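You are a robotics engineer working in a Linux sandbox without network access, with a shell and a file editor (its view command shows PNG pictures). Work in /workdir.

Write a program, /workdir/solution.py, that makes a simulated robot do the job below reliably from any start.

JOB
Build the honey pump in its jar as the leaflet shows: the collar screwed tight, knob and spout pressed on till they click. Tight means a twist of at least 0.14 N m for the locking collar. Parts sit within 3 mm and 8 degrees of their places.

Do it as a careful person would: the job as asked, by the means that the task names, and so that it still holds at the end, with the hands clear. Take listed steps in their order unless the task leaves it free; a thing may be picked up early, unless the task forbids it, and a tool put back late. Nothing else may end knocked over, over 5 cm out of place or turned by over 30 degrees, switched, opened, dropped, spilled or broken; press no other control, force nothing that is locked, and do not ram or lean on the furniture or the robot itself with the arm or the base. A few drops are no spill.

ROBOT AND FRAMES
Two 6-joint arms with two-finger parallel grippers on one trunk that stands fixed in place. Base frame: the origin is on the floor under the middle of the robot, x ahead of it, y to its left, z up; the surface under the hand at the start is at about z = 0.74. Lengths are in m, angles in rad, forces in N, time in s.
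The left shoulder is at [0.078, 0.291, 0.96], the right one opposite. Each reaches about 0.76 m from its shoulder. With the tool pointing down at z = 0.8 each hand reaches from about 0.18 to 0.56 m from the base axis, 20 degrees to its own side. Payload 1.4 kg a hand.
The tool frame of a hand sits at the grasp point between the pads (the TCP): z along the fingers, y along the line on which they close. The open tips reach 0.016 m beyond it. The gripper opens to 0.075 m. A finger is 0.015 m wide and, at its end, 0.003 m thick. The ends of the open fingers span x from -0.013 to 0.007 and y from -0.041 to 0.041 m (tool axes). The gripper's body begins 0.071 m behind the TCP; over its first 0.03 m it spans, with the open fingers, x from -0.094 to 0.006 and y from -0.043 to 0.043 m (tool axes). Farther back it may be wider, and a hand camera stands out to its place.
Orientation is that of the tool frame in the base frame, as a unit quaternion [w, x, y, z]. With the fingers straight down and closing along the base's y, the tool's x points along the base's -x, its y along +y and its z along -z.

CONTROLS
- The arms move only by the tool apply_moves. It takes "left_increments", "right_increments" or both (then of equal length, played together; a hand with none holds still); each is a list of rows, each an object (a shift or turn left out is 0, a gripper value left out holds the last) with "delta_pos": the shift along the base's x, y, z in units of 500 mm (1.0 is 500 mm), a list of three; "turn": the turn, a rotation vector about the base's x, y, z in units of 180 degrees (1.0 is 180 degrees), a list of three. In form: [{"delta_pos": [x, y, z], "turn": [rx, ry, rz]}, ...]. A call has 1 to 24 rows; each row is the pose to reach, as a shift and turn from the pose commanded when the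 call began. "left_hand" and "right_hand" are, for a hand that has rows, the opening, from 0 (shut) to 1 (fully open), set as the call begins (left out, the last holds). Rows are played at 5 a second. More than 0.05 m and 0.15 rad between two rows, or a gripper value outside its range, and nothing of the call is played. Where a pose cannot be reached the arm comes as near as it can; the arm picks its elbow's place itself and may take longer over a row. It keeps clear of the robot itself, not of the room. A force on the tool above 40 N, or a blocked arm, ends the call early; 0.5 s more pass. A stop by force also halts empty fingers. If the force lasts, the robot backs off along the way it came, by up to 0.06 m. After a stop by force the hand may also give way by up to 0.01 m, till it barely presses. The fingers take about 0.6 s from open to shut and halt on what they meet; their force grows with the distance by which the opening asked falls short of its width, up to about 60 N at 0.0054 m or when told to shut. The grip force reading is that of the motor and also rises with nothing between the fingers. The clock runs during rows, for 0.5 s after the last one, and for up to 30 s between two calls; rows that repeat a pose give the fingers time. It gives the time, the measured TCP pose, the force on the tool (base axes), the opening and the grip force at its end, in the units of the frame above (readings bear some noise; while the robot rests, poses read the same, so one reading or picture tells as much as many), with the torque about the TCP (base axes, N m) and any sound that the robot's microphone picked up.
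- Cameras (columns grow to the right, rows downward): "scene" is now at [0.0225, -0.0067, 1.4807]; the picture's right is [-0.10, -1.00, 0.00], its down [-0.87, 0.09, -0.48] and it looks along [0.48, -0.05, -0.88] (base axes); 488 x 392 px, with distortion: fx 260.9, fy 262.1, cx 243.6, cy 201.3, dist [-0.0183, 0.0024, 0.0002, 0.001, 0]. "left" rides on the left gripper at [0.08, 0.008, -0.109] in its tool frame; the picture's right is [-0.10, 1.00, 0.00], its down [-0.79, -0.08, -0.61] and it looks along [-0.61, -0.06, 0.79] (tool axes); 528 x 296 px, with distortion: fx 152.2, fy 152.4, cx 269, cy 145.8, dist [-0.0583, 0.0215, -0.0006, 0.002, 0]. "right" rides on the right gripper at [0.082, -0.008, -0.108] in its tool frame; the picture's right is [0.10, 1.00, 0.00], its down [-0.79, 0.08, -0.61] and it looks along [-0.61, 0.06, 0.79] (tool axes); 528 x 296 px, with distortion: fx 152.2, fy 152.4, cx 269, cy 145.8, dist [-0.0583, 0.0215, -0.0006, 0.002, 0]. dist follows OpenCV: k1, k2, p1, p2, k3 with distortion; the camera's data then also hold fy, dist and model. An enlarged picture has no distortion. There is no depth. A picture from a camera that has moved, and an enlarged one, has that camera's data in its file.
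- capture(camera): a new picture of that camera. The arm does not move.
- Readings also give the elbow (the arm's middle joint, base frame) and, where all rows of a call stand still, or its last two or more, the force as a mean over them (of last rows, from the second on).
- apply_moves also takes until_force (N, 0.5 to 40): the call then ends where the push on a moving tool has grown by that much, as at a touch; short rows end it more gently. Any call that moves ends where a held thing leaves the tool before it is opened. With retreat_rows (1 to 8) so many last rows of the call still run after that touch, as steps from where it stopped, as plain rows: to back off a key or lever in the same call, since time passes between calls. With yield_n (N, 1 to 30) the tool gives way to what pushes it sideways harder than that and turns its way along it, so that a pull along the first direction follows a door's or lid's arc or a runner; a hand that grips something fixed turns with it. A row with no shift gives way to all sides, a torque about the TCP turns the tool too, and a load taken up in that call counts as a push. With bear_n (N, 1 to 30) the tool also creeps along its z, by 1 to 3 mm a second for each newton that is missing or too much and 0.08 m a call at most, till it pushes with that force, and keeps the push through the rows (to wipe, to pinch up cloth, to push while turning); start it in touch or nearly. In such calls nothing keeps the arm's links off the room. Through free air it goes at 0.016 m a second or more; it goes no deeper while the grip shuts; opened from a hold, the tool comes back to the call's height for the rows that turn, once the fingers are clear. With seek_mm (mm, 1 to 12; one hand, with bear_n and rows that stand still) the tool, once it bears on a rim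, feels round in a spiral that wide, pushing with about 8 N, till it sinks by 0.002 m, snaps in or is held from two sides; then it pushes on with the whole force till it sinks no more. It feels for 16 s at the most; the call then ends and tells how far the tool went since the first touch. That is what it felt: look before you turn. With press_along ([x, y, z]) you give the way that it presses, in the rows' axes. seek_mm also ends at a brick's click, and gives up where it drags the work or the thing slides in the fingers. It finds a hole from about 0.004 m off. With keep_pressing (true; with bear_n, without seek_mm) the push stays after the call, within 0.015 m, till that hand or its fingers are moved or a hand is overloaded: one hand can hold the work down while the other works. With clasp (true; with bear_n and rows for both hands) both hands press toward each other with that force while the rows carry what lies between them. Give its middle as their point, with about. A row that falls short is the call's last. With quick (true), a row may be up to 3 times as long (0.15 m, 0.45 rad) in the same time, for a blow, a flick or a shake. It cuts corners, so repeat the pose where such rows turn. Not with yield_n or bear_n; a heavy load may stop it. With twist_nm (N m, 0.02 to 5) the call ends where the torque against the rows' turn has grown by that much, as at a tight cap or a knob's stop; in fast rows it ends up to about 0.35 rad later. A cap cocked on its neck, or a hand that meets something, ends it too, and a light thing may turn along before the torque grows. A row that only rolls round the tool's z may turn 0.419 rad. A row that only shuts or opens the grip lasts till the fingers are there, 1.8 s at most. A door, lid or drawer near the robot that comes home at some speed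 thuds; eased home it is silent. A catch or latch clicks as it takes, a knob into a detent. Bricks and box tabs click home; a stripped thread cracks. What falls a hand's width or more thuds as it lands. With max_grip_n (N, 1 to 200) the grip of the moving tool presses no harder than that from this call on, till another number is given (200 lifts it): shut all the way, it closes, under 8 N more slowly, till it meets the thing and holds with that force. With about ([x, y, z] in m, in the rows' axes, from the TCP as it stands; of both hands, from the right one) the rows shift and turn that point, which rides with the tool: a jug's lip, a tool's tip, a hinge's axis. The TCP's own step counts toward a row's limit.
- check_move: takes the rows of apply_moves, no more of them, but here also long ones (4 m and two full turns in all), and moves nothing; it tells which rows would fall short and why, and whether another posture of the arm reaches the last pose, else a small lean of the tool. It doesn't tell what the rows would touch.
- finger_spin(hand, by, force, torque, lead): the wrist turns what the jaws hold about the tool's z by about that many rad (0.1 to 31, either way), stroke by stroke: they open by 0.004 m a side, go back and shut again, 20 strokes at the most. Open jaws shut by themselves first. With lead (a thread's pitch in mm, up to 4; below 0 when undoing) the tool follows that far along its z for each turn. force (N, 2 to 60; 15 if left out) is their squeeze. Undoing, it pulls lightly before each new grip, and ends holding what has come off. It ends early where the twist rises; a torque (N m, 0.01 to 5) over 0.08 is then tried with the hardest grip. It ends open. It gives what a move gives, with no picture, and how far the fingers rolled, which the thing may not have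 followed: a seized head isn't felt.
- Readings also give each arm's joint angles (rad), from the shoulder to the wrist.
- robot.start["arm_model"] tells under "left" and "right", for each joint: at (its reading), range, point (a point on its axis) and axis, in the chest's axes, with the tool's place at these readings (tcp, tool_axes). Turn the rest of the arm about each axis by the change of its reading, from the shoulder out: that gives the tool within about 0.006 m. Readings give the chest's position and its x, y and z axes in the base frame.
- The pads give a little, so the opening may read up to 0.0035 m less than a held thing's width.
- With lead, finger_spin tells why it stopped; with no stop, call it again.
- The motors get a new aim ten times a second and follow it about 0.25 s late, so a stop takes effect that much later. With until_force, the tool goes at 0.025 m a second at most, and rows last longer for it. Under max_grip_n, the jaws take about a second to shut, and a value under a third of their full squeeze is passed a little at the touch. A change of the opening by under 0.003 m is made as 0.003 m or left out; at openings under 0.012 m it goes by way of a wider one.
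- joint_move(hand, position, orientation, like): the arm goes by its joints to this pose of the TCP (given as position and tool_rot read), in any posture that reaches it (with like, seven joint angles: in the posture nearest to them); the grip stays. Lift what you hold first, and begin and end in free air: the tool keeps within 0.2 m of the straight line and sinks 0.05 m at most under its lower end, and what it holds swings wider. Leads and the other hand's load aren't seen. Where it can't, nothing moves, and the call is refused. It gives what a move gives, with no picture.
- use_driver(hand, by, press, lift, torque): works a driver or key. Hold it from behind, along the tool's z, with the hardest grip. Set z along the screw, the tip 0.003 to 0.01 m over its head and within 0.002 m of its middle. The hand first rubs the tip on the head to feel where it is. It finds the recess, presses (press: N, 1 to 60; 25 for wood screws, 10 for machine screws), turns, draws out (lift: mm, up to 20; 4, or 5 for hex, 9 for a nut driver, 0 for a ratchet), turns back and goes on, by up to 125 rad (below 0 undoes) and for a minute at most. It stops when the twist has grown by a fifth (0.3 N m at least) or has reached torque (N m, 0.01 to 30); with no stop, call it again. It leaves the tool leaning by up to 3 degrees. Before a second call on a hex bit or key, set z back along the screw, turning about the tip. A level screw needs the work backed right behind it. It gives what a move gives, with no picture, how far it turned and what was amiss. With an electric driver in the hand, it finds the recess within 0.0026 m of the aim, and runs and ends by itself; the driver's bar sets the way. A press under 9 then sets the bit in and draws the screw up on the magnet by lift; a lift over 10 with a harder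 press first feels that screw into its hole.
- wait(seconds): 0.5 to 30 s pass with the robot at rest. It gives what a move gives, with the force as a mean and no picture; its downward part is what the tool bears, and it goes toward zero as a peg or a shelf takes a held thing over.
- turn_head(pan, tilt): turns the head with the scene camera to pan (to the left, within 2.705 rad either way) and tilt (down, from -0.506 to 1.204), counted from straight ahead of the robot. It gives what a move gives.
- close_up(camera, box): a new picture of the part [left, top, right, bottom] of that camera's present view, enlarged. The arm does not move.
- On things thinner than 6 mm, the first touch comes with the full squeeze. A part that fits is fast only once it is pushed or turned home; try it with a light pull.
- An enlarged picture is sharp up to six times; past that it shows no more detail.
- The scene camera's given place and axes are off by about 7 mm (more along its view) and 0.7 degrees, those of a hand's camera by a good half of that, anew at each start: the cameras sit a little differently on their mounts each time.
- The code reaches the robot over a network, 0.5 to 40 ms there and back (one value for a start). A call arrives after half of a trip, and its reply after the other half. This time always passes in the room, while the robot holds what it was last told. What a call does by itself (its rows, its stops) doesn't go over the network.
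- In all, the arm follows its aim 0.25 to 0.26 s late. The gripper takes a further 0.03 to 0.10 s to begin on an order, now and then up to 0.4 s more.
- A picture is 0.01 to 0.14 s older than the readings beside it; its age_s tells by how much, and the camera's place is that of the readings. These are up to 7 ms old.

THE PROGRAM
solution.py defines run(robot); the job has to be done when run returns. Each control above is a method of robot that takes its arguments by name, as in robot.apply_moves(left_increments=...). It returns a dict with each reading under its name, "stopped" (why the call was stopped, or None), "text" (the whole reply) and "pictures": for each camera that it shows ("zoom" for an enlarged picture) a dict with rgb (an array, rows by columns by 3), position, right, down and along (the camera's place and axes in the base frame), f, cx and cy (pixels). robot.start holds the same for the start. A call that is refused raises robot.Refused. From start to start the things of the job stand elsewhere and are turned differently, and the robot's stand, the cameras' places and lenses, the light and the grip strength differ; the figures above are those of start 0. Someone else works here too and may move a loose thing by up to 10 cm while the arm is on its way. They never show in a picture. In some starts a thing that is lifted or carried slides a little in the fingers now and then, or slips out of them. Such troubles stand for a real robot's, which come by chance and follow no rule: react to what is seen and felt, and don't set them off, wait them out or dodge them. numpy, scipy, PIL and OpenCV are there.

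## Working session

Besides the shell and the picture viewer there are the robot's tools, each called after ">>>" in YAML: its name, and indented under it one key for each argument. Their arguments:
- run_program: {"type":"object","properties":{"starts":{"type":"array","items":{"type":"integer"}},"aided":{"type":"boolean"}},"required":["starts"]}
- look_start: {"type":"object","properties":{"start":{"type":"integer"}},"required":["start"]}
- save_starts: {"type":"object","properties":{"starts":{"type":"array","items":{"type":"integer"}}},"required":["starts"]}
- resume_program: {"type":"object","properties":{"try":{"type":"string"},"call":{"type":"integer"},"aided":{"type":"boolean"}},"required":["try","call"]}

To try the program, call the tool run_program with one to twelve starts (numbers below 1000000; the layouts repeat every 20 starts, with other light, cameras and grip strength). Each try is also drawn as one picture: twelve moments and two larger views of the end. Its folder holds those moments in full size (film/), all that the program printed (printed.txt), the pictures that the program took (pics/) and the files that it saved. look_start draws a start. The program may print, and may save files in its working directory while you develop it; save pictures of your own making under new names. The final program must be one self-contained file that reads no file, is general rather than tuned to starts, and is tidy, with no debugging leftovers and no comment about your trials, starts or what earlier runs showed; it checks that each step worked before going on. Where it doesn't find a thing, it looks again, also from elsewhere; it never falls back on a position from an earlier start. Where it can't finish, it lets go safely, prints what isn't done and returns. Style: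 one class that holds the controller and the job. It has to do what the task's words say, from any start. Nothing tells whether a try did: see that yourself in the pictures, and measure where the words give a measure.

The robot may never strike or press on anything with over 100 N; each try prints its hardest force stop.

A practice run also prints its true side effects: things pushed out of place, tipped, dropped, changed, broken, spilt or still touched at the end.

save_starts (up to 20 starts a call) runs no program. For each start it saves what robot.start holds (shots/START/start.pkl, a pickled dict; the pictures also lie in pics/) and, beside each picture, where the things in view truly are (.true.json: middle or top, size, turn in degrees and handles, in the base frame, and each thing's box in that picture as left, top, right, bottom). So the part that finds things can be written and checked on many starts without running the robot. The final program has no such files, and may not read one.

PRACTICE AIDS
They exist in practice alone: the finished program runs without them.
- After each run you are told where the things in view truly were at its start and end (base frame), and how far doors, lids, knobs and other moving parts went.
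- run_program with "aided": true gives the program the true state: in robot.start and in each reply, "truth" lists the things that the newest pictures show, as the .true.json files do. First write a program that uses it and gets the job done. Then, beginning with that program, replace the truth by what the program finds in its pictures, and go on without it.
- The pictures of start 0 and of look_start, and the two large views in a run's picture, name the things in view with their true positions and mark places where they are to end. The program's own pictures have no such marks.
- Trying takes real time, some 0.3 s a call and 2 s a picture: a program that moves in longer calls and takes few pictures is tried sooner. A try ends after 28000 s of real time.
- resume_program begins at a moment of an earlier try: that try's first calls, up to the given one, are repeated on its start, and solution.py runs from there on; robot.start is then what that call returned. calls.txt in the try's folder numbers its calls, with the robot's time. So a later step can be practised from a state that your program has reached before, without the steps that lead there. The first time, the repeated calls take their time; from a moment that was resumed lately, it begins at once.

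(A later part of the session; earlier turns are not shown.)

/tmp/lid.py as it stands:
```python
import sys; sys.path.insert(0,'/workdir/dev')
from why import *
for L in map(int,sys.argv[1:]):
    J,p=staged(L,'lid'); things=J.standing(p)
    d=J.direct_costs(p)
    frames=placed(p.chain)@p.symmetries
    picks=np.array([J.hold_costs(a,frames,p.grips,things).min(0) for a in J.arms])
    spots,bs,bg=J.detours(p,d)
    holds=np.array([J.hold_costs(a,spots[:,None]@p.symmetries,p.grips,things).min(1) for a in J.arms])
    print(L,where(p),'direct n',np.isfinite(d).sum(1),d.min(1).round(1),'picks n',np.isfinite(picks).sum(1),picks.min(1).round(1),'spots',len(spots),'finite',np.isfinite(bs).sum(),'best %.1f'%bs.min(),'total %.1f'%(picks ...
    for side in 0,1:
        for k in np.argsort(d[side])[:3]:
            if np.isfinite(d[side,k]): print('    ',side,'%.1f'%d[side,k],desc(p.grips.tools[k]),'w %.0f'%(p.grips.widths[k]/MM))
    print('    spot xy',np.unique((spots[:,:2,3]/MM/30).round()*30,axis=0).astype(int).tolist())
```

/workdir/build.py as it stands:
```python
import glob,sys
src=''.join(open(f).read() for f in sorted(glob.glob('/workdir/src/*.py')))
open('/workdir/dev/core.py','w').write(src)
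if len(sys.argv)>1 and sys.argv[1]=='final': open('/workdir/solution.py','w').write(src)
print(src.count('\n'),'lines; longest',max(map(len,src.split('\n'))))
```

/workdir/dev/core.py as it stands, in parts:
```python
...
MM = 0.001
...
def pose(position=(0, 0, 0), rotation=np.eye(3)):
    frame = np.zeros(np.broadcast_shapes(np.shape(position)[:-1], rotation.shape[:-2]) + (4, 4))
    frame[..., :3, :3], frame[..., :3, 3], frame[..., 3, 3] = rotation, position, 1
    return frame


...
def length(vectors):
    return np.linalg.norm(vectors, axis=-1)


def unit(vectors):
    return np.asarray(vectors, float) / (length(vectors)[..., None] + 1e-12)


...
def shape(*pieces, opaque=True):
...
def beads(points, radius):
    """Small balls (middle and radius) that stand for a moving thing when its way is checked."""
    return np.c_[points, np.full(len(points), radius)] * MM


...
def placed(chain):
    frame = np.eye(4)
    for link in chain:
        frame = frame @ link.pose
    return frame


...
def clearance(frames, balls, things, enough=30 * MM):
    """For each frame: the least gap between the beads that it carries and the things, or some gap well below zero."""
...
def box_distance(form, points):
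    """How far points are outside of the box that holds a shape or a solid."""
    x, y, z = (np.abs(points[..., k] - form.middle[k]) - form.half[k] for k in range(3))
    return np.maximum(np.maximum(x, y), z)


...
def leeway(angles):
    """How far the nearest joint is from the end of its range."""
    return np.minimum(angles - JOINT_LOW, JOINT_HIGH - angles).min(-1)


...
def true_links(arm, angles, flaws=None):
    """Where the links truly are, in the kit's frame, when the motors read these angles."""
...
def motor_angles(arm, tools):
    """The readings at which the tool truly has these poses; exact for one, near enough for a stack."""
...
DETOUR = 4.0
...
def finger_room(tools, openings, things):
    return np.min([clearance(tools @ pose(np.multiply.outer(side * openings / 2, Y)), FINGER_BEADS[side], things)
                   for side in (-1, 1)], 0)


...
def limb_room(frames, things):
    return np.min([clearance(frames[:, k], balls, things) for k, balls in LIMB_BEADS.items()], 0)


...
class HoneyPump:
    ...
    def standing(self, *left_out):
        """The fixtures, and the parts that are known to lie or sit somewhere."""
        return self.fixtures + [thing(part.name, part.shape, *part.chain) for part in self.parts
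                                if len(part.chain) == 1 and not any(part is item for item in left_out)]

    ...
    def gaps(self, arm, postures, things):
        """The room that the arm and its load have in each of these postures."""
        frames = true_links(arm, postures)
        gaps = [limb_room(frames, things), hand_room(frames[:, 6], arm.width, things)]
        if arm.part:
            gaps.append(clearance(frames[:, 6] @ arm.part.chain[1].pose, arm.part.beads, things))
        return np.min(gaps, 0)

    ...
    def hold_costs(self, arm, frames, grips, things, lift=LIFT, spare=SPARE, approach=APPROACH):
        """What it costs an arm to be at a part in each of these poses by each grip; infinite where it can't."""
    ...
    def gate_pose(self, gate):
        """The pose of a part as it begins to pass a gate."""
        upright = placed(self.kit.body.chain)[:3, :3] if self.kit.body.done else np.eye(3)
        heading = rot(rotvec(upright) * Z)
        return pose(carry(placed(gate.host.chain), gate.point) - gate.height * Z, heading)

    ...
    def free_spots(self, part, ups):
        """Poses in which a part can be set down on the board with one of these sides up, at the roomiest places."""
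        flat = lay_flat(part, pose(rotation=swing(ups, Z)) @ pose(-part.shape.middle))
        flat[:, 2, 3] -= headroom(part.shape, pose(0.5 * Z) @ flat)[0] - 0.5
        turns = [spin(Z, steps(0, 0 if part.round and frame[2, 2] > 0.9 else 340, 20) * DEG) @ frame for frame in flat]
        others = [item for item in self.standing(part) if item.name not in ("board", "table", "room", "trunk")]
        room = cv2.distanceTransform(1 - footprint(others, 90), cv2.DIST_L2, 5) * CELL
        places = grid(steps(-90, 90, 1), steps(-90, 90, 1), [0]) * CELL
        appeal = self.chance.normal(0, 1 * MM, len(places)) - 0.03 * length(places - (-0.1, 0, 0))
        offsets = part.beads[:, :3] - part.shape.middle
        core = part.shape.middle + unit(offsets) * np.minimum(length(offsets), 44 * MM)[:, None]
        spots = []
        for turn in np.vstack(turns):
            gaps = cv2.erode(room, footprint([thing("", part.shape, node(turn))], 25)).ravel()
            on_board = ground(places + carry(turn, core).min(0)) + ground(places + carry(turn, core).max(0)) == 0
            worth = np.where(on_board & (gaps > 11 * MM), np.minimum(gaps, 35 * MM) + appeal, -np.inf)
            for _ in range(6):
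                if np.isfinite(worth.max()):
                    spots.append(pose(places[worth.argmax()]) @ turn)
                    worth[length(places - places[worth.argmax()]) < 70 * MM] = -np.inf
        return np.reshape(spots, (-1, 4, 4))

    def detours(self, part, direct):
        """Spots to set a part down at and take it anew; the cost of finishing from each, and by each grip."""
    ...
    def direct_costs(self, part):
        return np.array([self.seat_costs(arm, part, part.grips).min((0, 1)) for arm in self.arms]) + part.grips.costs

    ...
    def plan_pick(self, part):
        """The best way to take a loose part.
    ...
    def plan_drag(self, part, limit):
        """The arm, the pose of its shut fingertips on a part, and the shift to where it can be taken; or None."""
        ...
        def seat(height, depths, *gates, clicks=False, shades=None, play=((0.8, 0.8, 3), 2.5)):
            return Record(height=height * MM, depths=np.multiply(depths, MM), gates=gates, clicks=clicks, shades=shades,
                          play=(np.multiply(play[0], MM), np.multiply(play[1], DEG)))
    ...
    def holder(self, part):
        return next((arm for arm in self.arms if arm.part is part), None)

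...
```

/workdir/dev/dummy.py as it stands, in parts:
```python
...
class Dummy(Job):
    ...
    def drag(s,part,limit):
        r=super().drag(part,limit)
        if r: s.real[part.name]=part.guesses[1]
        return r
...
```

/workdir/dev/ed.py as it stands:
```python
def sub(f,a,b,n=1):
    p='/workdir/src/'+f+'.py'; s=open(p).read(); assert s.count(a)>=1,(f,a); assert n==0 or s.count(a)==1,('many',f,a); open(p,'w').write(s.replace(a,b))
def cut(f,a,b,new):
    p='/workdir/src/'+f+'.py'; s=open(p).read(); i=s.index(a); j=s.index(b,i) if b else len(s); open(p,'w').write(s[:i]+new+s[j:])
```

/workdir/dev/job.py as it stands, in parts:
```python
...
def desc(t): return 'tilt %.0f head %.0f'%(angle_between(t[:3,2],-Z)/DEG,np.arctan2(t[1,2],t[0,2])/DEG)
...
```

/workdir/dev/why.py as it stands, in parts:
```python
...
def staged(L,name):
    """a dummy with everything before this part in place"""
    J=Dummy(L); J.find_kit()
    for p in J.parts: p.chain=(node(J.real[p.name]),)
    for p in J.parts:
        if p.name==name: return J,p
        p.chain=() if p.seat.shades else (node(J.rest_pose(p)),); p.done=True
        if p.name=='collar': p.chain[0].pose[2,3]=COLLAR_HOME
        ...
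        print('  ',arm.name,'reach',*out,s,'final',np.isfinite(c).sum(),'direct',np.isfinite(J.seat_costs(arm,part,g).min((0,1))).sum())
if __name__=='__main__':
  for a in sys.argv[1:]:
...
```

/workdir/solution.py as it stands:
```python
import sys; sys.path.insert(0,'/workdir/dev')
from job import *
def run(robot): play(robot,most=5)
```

```bash
cd /workdir/dev; export OMP_NUM_THREADS=1 OPENBLAS_NUM_THREADS=1; cat > /tmp/lid3.py <<'E'
import sys; sys.path.insert(0,'/workdir/dev')
from why import *
J,p=staged(14,'lid'); things=J.standing(p); g=p.grips
F=pose(-0.02*Z)@J.gate_pose(p.seat.gates[-1]); T=F@g.tools
sel=[k for k in range(len(T)) if g.widths[k]>.04 and desc(T[k]).startswith(('tilt 53 head -0','tilt 53 head 0','tilt 45 head -0','tilt 45 head 0','tilt 30 head -0','tilt 30 head 0'))]
for k in sel[:12]:
    print(desc(T[k]),(T[k][:3,3]/MM).round(),T[k][:3,0].round(2))
    for w in 47.8,52,56.8:
        print('    ',w,{it.name:[round(float(clearance(T[k]@pose(s*w*MM/2*Y),FINGER_BEADS[s],[it])/MM),1) for s in (-1,1)] for it in things if it.name in('body','plunger')},[it.margin for it in things if it.name=='body'])
E
python3 /tmp/lid3.py | head -40
```

```text
tilt 53 head -0 [ 31.   0. 117.] [-0.61  0.   -0.79]
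     47.8 {'body': [7.5, 0.4], 'plunger': [30.0, -3.1]} [0.0]
     52 {'body': [7.9, 0.4], 'plunger': [30.0, -3.1]} [0.0]
     56.8 {'body': [8.4, 0.9], 'plunger': [30.0, -3.1]} [0.0]
tilt 53 head -0 [ 28.   0. 118.] [-0.61  0.   -0.79]
     47.8 {'body': [7.0, 2.2], 'plunger': [30.0, -4.9]} [0.0]
     52 {'body': [7.0, 2.2], 'plunger': [30.0, -4.9]} [0.0]
     56.8 {'body': [7.0, 2.2], 'plunger': [30.0, -3.6]} [0.0]
tilt 53 head -0 [ 27.   0. 120.] [-0.61  0.   -0.79]
     47.8 {'body': [8.2, 1.3], 'plunger': [30.0, -6.1]} [0.0]
     52 {'body': [8.2, 2.2], 'plunger': [30.0, -4.6]} [0.0]
     56.8 {'body': [8.2, 3.4], 'plunger': [30.0, -2.7]} [0.0]
tilt 45 head -0 [ 31.   0. 118.] [-0.71  0.   -0.71]
     47.8 {'body': [8.0, 3.2], 'plunger': [30.0, -5.4]} [0.0]
     52 {'body': [8.4, 3.2], 'plunger': [30.0, -3.7]} [0.0]
     56.8 {'body': [8.9, 3.2], 'plunger': [30.0, -1.8]} [0.0]
tilt 45 head -0 [ 29.   0. 120.] [-0.71  0.   -0.71]
     47.8 {'body': [9.3, 3.6], 'plunger': [30.0, -4.5]} [0.0]
     52 {'body': [9.3, 4.2], 'plunger': [30.0, -2.9]} [0.0]
     56.8 {'body': [9.3, 5.3], 'plunger': [30.0, -0.9]} [0.0]
tilt 45 head -0 [ 28.   0. 121.] [-0.71  0.   -0.71]
     47.8 {'body': [10.7, 2.4], 'plunger': [30.0, -4.0]} [0.0]
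     52 {'body': [10.7, 3.0], 'plunger': [30.0, -2.3]} [0.0]
     56.8 {'body': [10.7, 4.3], 'plunger': [30.0, -0.6]} [0.0]
tilt 30 head -0 [ 32.   0. 119.] [-0.87  0.   -0.5 ]
     47.8 {'body': [10.8, 7.5], 'plunger': [30.0, -5.7]} [0.0]
     52 {'body': [10.8, 7.9], 'plunger': [30.0, -4.0]} [0.0]
     56.8 {'body': [10.8, 8.1], 'plunger': [30.0, -2.1]} [0.0]
tilt 30 head -0 [ 31.   0. 122.] [-0.87  0.   -0.5 ]
     47.8 {'body': [13.3, 6.0], 'plunger': [30.0, -4.4]} [0.0]
     52 {'body': [13.4, 6.4], 'plunger': [30.0, -2.7]} [0.0]
     56.8 {'body': [13.4, 7.5], 'plunger': [30.0, -0.8]} [0.0]
tilt 30 head -0 [ 30.   0. 124.] [-0.87  0.   -0.5 ]
     47.8 {'body': [12.3, 6.8], 'plunger': [30.0, -3.6]} [0.0]
     52 {'body': [12.7, 6.8], 'plunger': [30.0, -1.9]} [0.0]
     56.8 {'body': [13.2, 6.8], 'plunger': [30.0, 0.0]} [0.0]
tilt 53 head -0 [ 34.   0. 120.] [-0.61  0.   -0.79]
     47.8 {'body': [10.6, 4.0], 'plunger': [30.0, -6.6]} [0.0]
     52 {'body': [11.0, 4.0], 'plunger': [30.0, -4.9]} [0.0]
     56.8 {'body': [11.5, 4.0], 'plunger': [30.0, -3.0]} [0.0]
```

```bash
cd /workdir/dev; export OMP_NUM_THREADS=1 OPENBLAS_NUM_THREADS=1; python3 - <<'E'
import sys; sys.path.insert(0,'/workdir/dev')
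from ed import sub
sub('d_vision','''            close = box_distance(piece, points) - radii < gaps[rows]
            spots = np.c_[points[close], np.ones(close.sum())]
            gap = (piece.planes @ spots.T).max(0)
''','''            outside = box_distance(piece, points)
            close = outside - radii < gaps[rows]
            spots = np.c_[points[close], np.ones(close.sum())]
            gap = np.maximum((piece.planes @ spots.T).max(0), outside[close])
''')
sub('j_plan','things) / MM + 3\n','things) / MM + 5\n')
E
cd ..; python3 build.py; cd dev; python3 /tmp/lid.py 17 14 1 16 4 2 2>&1 | cut -c1-200 | grep -v "^     "
```

```text
2061 lines; longest 133
17 [  65.2 -205.5    0. ] [  -0.   -0. -133.] direct n [ 8 30] [4.6 3.4] picks n [ 0 29] [inf 0.8] spots 44 finite 19 best 8.5 total 24.8 one-step 5
    spot xy [[0, -180], [0, -150], [30, -210], [60, -210], [60, -180], [60, 150], [60, 180], [60, 210]]
14 [  76.5 -175.3    0. ] [  -0.    -0.  -103.8] direct n [43 32] [3.4 2.2] picks n [ 0 31] [inf 0.7] spots 46 finite 42 best 8.0 total 38.9 one-step 8
    spot xy [[-120, 30], [-60, -150], [-30, -180], [0, -180], [60, -210], [60, -180], [60, 150], [60, 180], [60, 210]]
1 [ -18.  -227.2    0. ] [  -0.    -0.  -177.2] direct n [24 43] [2.2 3.4] picks n [  0 134] [inf 0.6] spots 44 finite 44 best 7.7 total 11.5 one-step 12
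    spot xy [[-30, -180], [0, -180], [0, -150], [30, -210], [60, -210], [60, -180], [60, 150], [60, 180], [60, 210]]
16 [  40.  -201.3    0. ] [ -0.    0.  162.2] direct n [33 84] [1.7 2.1] picks n [  0 173] [inf 0.5] spots 42 finite 42 best 6.7 total 10.1 one-step 16
    spot xy [[0, -180], [60, -210], [60, -180], [60, -150], [60, 150], [60, 180], [60, 210]]
4 [  35.2 -175.4    0. ] [ 0.   0.  -0.1] direct n [33 84] [1.7 2.1] picks n [ 0 41] [inf 0.5] spots 38 finite 38 best 6.7 total 3.8 one-step 15
    spot xy [[-120, -90], [-120, -60], [60, -210], [60, -180], [60, 150], [60, 180], [60, 210]]
2 [  73.9 -213.3    0. ] [ 0.   0.  63.8] direct n [45 42] [3.5 2.8] picks n [ 0 24] [inf 1.1] spots 40 finite 39 best 8.4 total 11.1 one-step 13
    spot xy [[-90, -150], [0, -150], [60, -210], [60, -180], [60, -150], [60, 150], [60, 180], [60, 210]]
```

```bash
cd /workdir/dev; export OMP_NUM_THREADS=1 OPENBLAS_NUM_THREADS=1; python3 - <<'E'
import sys; sys.path.insert(0,'/workdir/dev')
from ed import sub
sub('j_plan','''        offsets = part.beads[:, :3] - part.shape.middle
        core = part.shape.middle + unit(offsets) * np.minimum(length(offsets), 44 * MM)[:, None]
''','''        offsets, footing = part.beads[:, :3] - part.shape.middle, (26 if part is self.kit.lid else 44) * MM
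        core = part.shape.middle + unit(offsets) * np.minimum(length(offsets), footing)[:, None]
''')
sub('j_plan','gaps > 11 * MM','gaps > 9 * MM')
sub('j_plan','for _ in range(6):\n                if np.isfinite(worth','for _ in range(8):\n                if np.isfinite(worth')
sub('j_plan','< 70 * MM] = -np.inf','< 50 * MM] = -np.inf')
E
cd ..; python3 build.py; cd dev; python3 /tmp/lid.py 17 14 1 16 5 15 2>&1 | cut -c1-300 | grep -v "^     "
```

```text
2061 lines; longest 133
17 [  65.2 -205.5    0. ] [  -0.   -0. -133.] direct n [ 8 30] [4.6 3.4] picks n [ 0 29] [inf 0.8] spots 88 finite 39 best 8.5 total 24.3 one-step 14
    spot xy [[0, -240], [0, -180], [30, -240], [30, -180], [30, -150], [30, 180], [30, 240], [60, -240], [60, -210], [60, -180], [60, 240], [90, -240], [90, -180], [90, 150], [90, 180], [90, 210], [90, 240]]
14 [  76.5 -175.3    0. ] [  -0.    -0.  -103.8] direct n [43 32] [3.4 2.2] picks n [ 0 31] [inf 0.7] spots 94 finite 93 best 8.0 total 9.9 one-step 18
    spot xy [[-150, 0], [-120, 30], [-60, -150], [0, -180], [0, -150], [30, -240], [30, -180], [30, 180], [30, 240], [60, -210], [60, -180], [60, 240], [90, -240], [90, -210], [90, -180], [90, -150], [90, 150], [90, 180], [90, 210], [90, 240]]
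1 [ -18.  -227.2    0. ] [  -0.    -0.  -177.2] direct n [24 43] [2.2 3.4] picks n [  0 134] [inf 0.6] spots 94 finite 94 best 7.2 total 12.3 one-step 24
    spot xy [[-30, -150], [0, -240], [0, -180], [30, -240], [30, -180], [30, -150], [30, 180], [30, 240], [60, -240], [60, -210], [60, -180], [60, 240], [90, -240], [90, -180], [90, 150], [90, 180], [90, 210], [90, 240]]
16 [  40.  -201.3    0. ] [ -0.    0.  162.2] direct n [33 84] [1.7 2.1] picks n [  0 173] [inf 0.5] spots 92 finite 92 best 6.5 total 10.0 one-step 35
    spot xy [[0, -240], [0, -210], [0, -180], [30, -240], [30, -180], [30, -150], [30, 180], [30, 240], [60, -240], [60, -210], [60, -180], [60, -150], [60, 240], [90, -240], [90, -180], [90, 150], [90, 180], [90, 210], [90, 240]]
5 [  34.4 -175.2    0. ] [0. 0. 0.] direct n [43 32] [3.4 2.2] picks n [ 0 21] [inf 0.7] spots 92 finite 92 best 8.0 total 10.1 one-step 21
    spot xy [[-150, -90], [-150, -60], [0, -240], [0, -180], [30, -240], [30, -180], [30, 180], [30, 240], [60, -240], [60, -210], [60, -180], [60, -150], [60, 240], [90, -180], [90, 150], [90, 180], [90, 210], [90, 240]]
15 [  92.8 -216.6    0. ] [ -0.  -0. -94.] direct n [45 42] [3.5 2.8] picks n [ 0 28] [inf 0.6] spots 90 finite 90 best 8.4 total 10.2 one-step 29
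    spot xy [[-150, -120], [0, -240], [30, -240], [30, -180], [30, 180], [30, 240], [60, -240], [60, -210], [60, -180], [60, 240], [90, -180], [90, 150], [90, 180], [90, 210], [90, 240]]
```

```bash
cd /workdir/dev; export OMP_NUM_THREADS=1 OPENBLAS_NUM_THREADS=1; python3 - <<'E'
import sys; sys.path.insert(0,'/workdir/dev')
from ed import sub
sub('j_plan','''        direct = self.direct_costs(part)
        costs = picks + direct[:, None]
        if costs.min() > 1.5 * DETOUR:
            costs = picks + self.detours(part, direct)[2][:, None]
        best''','''        onward = self.direct_costs(part)
        if (picks + onward[:, None]).min() > 1.5 * DETOUR:
            onward = self.detours(part, onward)[2]
        costs = picks + onward[:, None]
        best''')
sub('j_plan','cost=costs[best], risk=np.array(picks)[best], **','cost=costs[best], risk=np.array(picks)[best], onward=onward, **')
sub('j_plan','''    def plan_drag(self, part, limit):
        """The arm, the pose of its shut fingertips on a part, and the shift to where it can be taken; or None."""''','''    def plan_drag(self, part, plan):
        """The arm, the pose of its shut fingertips on a part, and a shift that betters a plan to take it; or None."""''')
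sub('j_plan','''        picks = np.min([self.hold_costs(arm, ends, part.grips, things) for arm in self.arms], (0, 2, 3))
        best = limit, None
''','''        picks = np.array([self.hold_costs(arm, ends, part.grips, things).min(1) for arm in self.arms])
        picks, best = (picks + plan.onward[:, None]).min((0, 2)), (plan.cost, None)
''')
sub('k_handle','''    def drag(self, part, limit):
        """Draws a part to a better place with the shut fingertips on top of it; tells whether there was a way."""
        plan = self.plan_drag(part, limit)
        if plan:
            arm, tool, shift = plan
''','''    def drag(self, part, plan):
        """Draws a part to a better place with the shut fingertips on top of it; tells whether there was a way."""
        way = self.plan_drag(part, plan)
        if way:
            arm, tool, shift = way
''')
sub('k_handle','return bool(plan)','return bool(way)')
sub('l_job','if (plan.risk > 7 or plan.cost > 26) and self.drag(part, max(12, plan.risk)):','if (plan.risk > 7 or plan.cost > 26) and self.drag(part, plan):')
E
cd ..; python3 build.py; cd dev; (python3 dummy.py 17 2 16 9 > /tmp/d1.txt 2>&1 &  python3 dummy.py 14 1 3 8 > /tmp/d2.txt 2>&1; wait); cat /tmp/d1.txt /tmp/d2.txt; ./dsum 17 2 16 9 14 1 3 8 | head -90
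```

```text
2061 lines; longest 133
The pump is built.
17 real 37 sim 666 mem 194
The pump is built.
2 real 69 sim 626 mem 194
The pump is built.
16 real 67 sim 567 mem 208
The pump is built.
9 real 31 sim 551 mem 208
The pump is built.
14 real 62 sim 586 mem 185
The pump is built.
1 real 68 sim 620 mem 194
The pump is built.
3 real 108 sim 564 mem 203
The pump is built.
8 real 69 sim 555 mem 203
== 17 [332] DONE install_spout t=0
[101] plan lid right [24.28 0.89] w 9.5 tilt 45 head -43 at [65.2 -205.5 0. ] [-0. -0. -133.] 1s
[113] set_down True [16. -192. -1.] [-0. -0. -140.] 
[114] plan lid right [18.3 0.77] w 48.8 tilt 39 head 40 at [16. -192. -1.] [-0. -0. -140.] 1s
[126] set_down True [28. -240. -1.] [0. 0. 140.] 
[127] plan lid right [13.85 1.02] w 9.5 tilt 37 head 50 at [28. -240. -1.] [0. 0. 140.] 1s
[139] set_down True [32. -180. -1.] [0. -0. 60.] 
[140] plan lid right [5.05 1.35] w 48.8 tilt 53 head 60 at [32. -180. -1.] [0. -0. 60.] 0s
[159] plan collar left [inf inf] w 42.3 tilt 180 head 9 at [100.3 -57.5 0. ] [0. -0. 1.] 8s
[159] plan_drag ('right', 'tilt 71 head 48', array([-40., -69., 0.])) 2s
[301] plan knob right [4.91 1. ] w 38.0 tilt 45 head 45 at [-143. 49. 0.] [0. 0. 1.] 0s
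 press lever 141 most push 28 [0.43 0.78 1.09 0.47 -0.12 0.12]
[317] plan spout right [10.83 4.93] w 25.0 tilt 24 head -52 at [-205.4 -146.6 -1.9] [-69.9 39. -63.7] 11s
 press lever 192 most push 24 [0.05 0.97 1.46 -0.46 1.24 -0.39]
== 2 [304] DONE install_spout t=0
[61] plan spring left [5.57 1.52] w 22.0 tilt 38 head -3 at [116. 195. -3.] [1. -0.02 0. ] 1s
[95] plan lid right [11.05 1.24] w 9.5 tilt 45 head -26 at [73.9 -213.3 0. ] [0. 0. 63.8] 1s
[107] set_down True [-140. -120. -1.] [0. -0. 60.] 
[108] plan lid right [4.72 0.77] w 48.8 tilt 53 head 60 at [-140. -120. -1.] [0. -0. 60.] 0s
[128] plan collar left [inf inf] w 42.3 tilt 180 head 155 at [140.8 -21.5 -14. ] [-0. 0. 1.] 9s
[128] plan_drag ('right', 'tilt 56 head 37', array([-0., -120., 0.])) 1s
[258] plan knob left [5.07 1.75] w 38.0 tilt 27 head -64 at [-172.6 17.1 -3.6] [-0.62 -0.07 0.78] 0s
 press lever 111 most push 32 [-0.44 0.76 1.05 0.69 -0.21 0.28]
[275] plan spout right [13.13 0.77] w 25.0 tilt 37 head 18 at [-96.6 -47.6 15.6] [-89.3 65. -49.8] 14s
[288] set_down True [-86.6 -132. 14.6] [-103.9 -18.3 14. ] 
[289] plan spout right [6.67 1.44] w 25.0 tilt 27 head -36 at [-86.6 -132. 14.6] [-103.9 -18.3 14. ] 15s
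 press lever 205 most push 19 [0.26 0.88 1.69 -0.76 1.03 -0.22]
== 16 [289] DONE install_spout t=0
[9] plan body left [7.39 0.61] w 31.6 tilt 45 head -43 at [98.2 265.9 0. ] [-0. -0. -102.6] 5s
[21] set_down True [32. 232. -1.] [0. -0. -40.] 
[74] plan spring right [7.84 5.45] w 22.0 tilt 46 head -7 SKEW14 at [125.8 103.3 -3.2] [0.98 0.19 0. ] 28s
[110] plan lid right [10.02 1.02] w 9.5 tilt 7 head 72 at [40. -201.3 0. ] [-0. 0. 162.2] 1s
[123] set_down True [4. -192. -1.] [0. -0. 40.] 
[240] plan ring right [4.3 1.48] w 23.6 tilt 24 head -46 at [-126.6 -282.4 -2.2] [0.42 -0.91 -0. ] 1s
 press lever 54 most push 33 [0.39 0.66 1.15 0.94 -0.05 0.12]
[274] plan spout right [12.15 6.87] w 25.0 tilt 3 head 120 at [-192.9 -226.2 -1.6] [-42.8 69.2 -95.9] 15s
 press lever 137 most push 24 [-0.02 0.86 1.28 1.04 1.18 -1.62]
== 9 [276] DONE install_spout t=0
[99] plan lid right [9.76 0.89] w 9.5 tilt 23 head -53 at [49.1 -195.3 0. ] [-0. -0. -142.8] 1s
[111] set_down True [32. -240. -1.] [-0. -0. -80.] 
[243] plan knob right [5.5 2.2] w 38.0 tilt 37 head 40 SKEW0 at [129.9 -47.7 -13.4] [0.1 -0.13 0.99] 0s
 press lever 90 most push 33 [0.42 0.49 1.44 0.77 -0.52 0.83]
[260] plan spout right [11.76 6.52] w 25.0 tilt 60 head 33 at [-179. -226.4 4.3] [-57.7 -106.8 81.8] 14s
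 press lever 151 most push 21 [-0.14 0.93 1.21 1.15 0.78 1.37]
== 14 [288] DONE install_spout t=0
[92] plan lid right [9.86 0.87] w 9.5 tilt 38 head -14 at [76.5 -175.3 0. ] [-0. -0. -103.8] 1s
[105] set_down True [-140. 4. -1.] [0. -0. -20.] 
[107] plan lid left [4.09 0.63] w 48.8 tilt 45 head -20 at [-140. 4. -1.] [0. -0. -20.] 0s
[239] plan knob left [15.49 1.58] w 38.0 tilt 60 head -29 at [-127.3 -318.7 8.9] [0. -0. -1.] 16s
[254] set_down True [-114. 20.7 17.9] [0.17 0.98 0. ] 
[255] plan knob left [4.89 1.41] w 38.0 tilt 40 head -81 at [-114. 20.7 17.9] [0.17 0.98 0. ] 0s
 press lever 129 most push 33 [-0.22 0.74 1.19 0.66 -0.79 0.87]
[273] plan spout right [6.02 1.12] w 25.0 tilt 4 head -94 at [-190.5 -161.8 -1.3] [-59.2 44.6 -71.8] 15s
 press lever 162 most push 30 [0.36 1.04 1.02 0.37 1.05 -0.79]
== 1 [306] DONE install_spout t=0
[7] plan body left [7.21 0.67] w 31.6 tilt 60 head -4 at [105.3 168.5 0. ] [-0. 0. 161.4] 5s
[20] set_down True [-108. 16. -1.] [0. -0. 80.] 
[29] route right 0.022 True 1.5s [0.3 0.35 2. 0.1 0.88 -0.77] [0.55 0.48 1.59 0.08 -0.48 0.3 ] [21. 24.]
[118] plan lid right [11.98 1.23] w 9.5 tilt 23 head -87 at [-18. -227.2 0. ] [-0. -0. -177.2] 1s
[131] set_down True [24. -240. -1.] [0. -0. -60.] 
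[132] plan lid right [4.23 0.84] w 48.8 tilt 45 head -60 at [24. -240. -1.] [0. -0. -60.] 0s
[261] plan knob right [4.12 1.19] w 38.0 tilt 24 head 63 at [-174.9 44.6 -0.6] [-0.5 0.04 0.87] 0s
 press lever 85 most push 32 [0.43 0.84 0.88 0.89 0.05 -0.08]
[278] plan spout right [12.15 0.7 ] w 25.0 tilt 0 head -161 at [-174.8 -164.8 15.6] [-89.8 64. -49. ] 14s
[290] set_down True [-135. -162.4 11.1] [-63. 55.7 -83.8] 
[291] plan spout right [6.12 1.1 ] w 25.0 tilt 11 head -136 at [-135. -162.4 11.1] [-63. 55.7 -83.8] 13s
 press lever 140 most push 24 [0.08 1.02 0.99 0.93 1.18 -1.36]
== 3 [278] DONE install_spout t=0
[118] plan collar left [6.14 4.36] w 42.3 tilt 47 head -134 SKEW0 at [-182.5 -175. -5. ] [-0.44 -0.01 0.9 ] 12s
[120] route left 0.022 False 5.5s [0.81 0.06 1.55 1.38 -0. 0.01] [-1.13 1.09 0.91 0.77 -0.76 1.41] [30. 1.]
[120] route left 0.008 True 1.3s [0.81 0.06 1.55 1.38 -0. 0.01] [-1.13 1.09 0.91 0.77 -0.76 1.41] [30. 1.]
[129] route left 0.022 True 2.6s [-1.13 1.09 0.91 0.77 -0.76 1.41] [-0.61 0.32 2.01 -0.28 -0.64 0.31] [1. 11.]
[217] plan ring right [4.03 1.76] w 23.6 tilt 30 head -46 at [-80.1 2.9 11. ] [0. 0. -1.] 1s
 press lever 22 most push 33 [0.59 0.51 1.36 1.01 -0.02 0.06]
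[250] plan spout right [19.56 7.94] w 25.0 tilt 14 head 153 at [-203.4 -242.2 1.6] [-32.2 -126.7 97. ] 17s
[250] plan_drag None 0s
[262] set_down True [74.7 -187.6 14.6] [-85.6 -71.8 55. ] 
[263] plan spout right [6.06 0.92] w 25.0 tilt 45 head -10 at [74.7 -187.6 14.6] [-85.6 -71.8 55. ] 17s
 press lever 167 most push 17 [0.04 0.62 1.98 0.46 1.05 1.65]
== 8 [276] DONE install_spout t=0
[120] plan collar right [12.61 1.12] w 42.3 tilt 15 head -177 at [-191.2 -168.3 7.1] [-0.99 0.1 -0. ] 11s
[132] set_down True [-129.5 -95.3 20.2] [-0.5 0.87 0. ] 
[245] plan knob right [5.44 1.38] w 38.0 tilt 39 head 69 at [115.8 -10. -1.2] [0.59 -0.01 0.81] 0s
 press lever 126 most push 28 [0.12 0.52 1.58 0.83 1.04 -1.33]
[261] plan spout right [6.75 2.03] w 25.0 tilt 37 head 57 at [-165.4 -217.1 12.3] [-32.3 -100. 96.7] 16s
 press lever 160 most push 19 [-0.07 0.75 1.63 0.85 0.92 1.46]
```

```bash
cd /workdir/dev; export OMP_NUM_THREADS=1 OPENBLAS_NUM_THREADS=1; cat > terms.py <<'E'
import sys; sys.path.insert(0,'/workdir/dev')
from why import *
def terms(J,p,plan):
    T0=(placed(p.chain)@plan.grip@plan.skew)[None]; things=J.standing(p); arm=plan.arm; op=np.array([plan.width+plan.spare]); out=[]
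    for nm,(up,back) in dict(at=(0,0),up=(LIFT,0),back=(0,APPROACH*plan.along),half=(LIFT/2,0)).items():
        T=pose(up*Z)@T0@pose(-back*Z); q=motor_angles(arm,T)
        if leeway(q)[0]<.12: out.append(f'lee_{nm}={leeway(q)[0]:.3f}(j{np.minimum(q-JOINT_LOW,JOINT_HIGH-q).argmin()})')
        for it in things:
            for k,v in dict(F=finger_room(T,op,[it])[0],P=clearance(T,PALM_BEADS,[it],.036)[0],L=limb_room(true_links(arm,q),[it])[0]).items():
                if v<dict(F=2.5,P=6,L=6)[k]*MM: out.append(f'{k}_{nm}:{it.name}={v/MM:.1f}')
    for it in things:
        v=finger_room(T0,op-plan.spare-1*MM,[it])[0]
        if v<0: out.append(f'shut:{it.name}={v/MM:.1f}')
    print('     ',' '.join(out))
if __name__=='__main__':
  for a in sys.argv[1:]:
    L,name=a.split(':'); J,p=staged(int(L),name.replace('_',' ')); J.robot.n=int(L); terms(J,p,J.plan_pick(p))
E
python3 terms.py 16:spout 9:spout 17:spout 3:spout 16:spring 3:collar 2>&1 | cut -c1-220
```

```text
[16] plan spout right [12.14  6.87] w 25.0 tilt 3 head 120  at [-192.9 -226.2   -1.6] [-42.8  69.2 -95.9] 15s
      F_at:board=1.6 F_at:stands=-0.9
[9] plan spout right [11.73  6.52] w 25.0 tilt 60 head 33  at [-179.  -226.4    4.3] [ -57.7 -106.8   81.8] 14s
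      F_at:board=0.3
[17] plan spout right [10.85  4.93] w 25.0 tilt 24 head -52  at [-205.4 -146.6   -1.9] [-69.9  39.  -63.7] 12s
      F_at:table=0.6
[3] plan spout right [19.48  7.94] w 25.0 tilt 14 head 153  at [-203.4 -242.2    1.6] [ -32.2 -126.7   97. ] 17s
      F_at:stands=0.3 P_at:trunk=3.9 P_up:trunk=3.9 P_half:trunk=3.9
[16] plan spring right [7.84 5.45] w 22.0 tilt 46 head -7 SKEW14 at [125.8 103.3  -3.2] [0.98 0.19 0.  ] 27s
      F_at:table=2.1 F_back:table=2.1
[3] plan collar left [6.14 4.36] w 42.3 tilt 47 head -134 SKEW0 at [-182.5 -175.    -5. ] [-0.44 -0.01  0.9 ] 12s
      P_at:stands=4.7 P_at:trunk=4.9 P_up:trunk=4.9 P_up:lid=4.1 P_back:stands=4.7 P_back:trunk=4.9 P_half:trunk=4.9
```

```bash
cd /workdir/dev; export OMP_NUM_THREADS=1 OPENBLAS_NUM_THREADS=1; python3 - <<'E'
import sys; sys.path.insert(0,'/workdir/dev')
from ed import sub
sub('j_plan','''        costs = picks + onward[:, None]
''','''        costs = picks + np.square(picks) / 10 + onward[:, None]
''')
sub('l_job','''        for _ in range(5):
            if not self.holder(part):''','''        for _ in range(7):
            if not self.holder(part):''')
E
cd ..; python3 build.py; cd dev; (python3 dummy.py 16 17 > /tmp/d1.txt 2>&1 &  python3 dummy.py 9 13 > /tmp/d2.txt 2>&1; wait); cat /tmp/d1.txt /tmp/d2.txt; ./dsum 16 17 9 13 | grep "spout\|==\|body\|spring"; cat ../solution.py
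```

```text
2061 lines; longest 133
The pump is built.
16 real 95 sim 585 mem 198
The pump is built.
17 real 38 sim 667 mem 198
The pump is built.
9 real 59 sim 568 mem 197
The pump is built.
13 real 87 sim 628 mem 201
== 16 [302] DONE install_spout t=0
[9] plan body left [7.43 0.61] w 31.6 tilt 45 head -43 at [98.2 265.9 0. ] [-0. -0. -102.6] 5s
[74] plan spring right [10.81 5.45] w 22.0 tilt 46 head -7 SKEW14 at [125.8 103.3 -3.2] [0.98 0.19 0. ] 29s
[274] plan spout right [12.59 1.08] w 25.0 tilt 17 head 52 at [-192.9 -226.2 -1.6] [-42.8 69.2 -95.9] 14s
[287] plan spout right [6.32 0.95] w 25.0 tilt 11 head 164 at [-161.3 -132.2 11.1] [-32.1 95.7 -129.5] 15s
== 17 [332] DONE install_spout t=0
[317] plan spout right [13.26 4.93] w 25.0 tilt 24 head -52 at [-205.4 -146.6 -1.9] [-69.9 39. -63.7] 12s
== 9 [289] DONE install_spout t=0
[260] plan spout right [13.12 1.28] w 25.0 tilt 17 head -31 at [-179. -226.4 4.3] [-57.7 -106.8 81.8] 14s
[273] plan spout right [6.45 1.1 ] w 25.0 tilt 31 head 90 at [-155.2 20.8 11.1] [-2.6 -100.9 129.5] 14s
== 13 [319] DONE install_spout t=0
[9] plan body left [21.16 1.03] w 24.5 tilt 41 head -5 at [136.4 271.4 5.2] [-106.5 -34.9 -106.5] 7s
[22] plan body left [9.67 1.37] w 24.5 tilt 17 head -57 at [36. 163.5 18.2] [-90.7 -52.4 -90.7] 7s
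[291] plan spout right [12.89 0.77] w 25.0 tilt 6 head 10 at [-180.2 17.1 5.9] [-79.5 -91. 62.3] 15s
[304] plan spout right [7.26 1.26] w 25.0 tilt 53 head 70 at [-152.6 56. 14.6] [-23.3 -132. 101.1] 14s
import sys; sys.path.insert(0,'/workdir/dev')
from job import *
def run(robot): play(robot,most=5)
```

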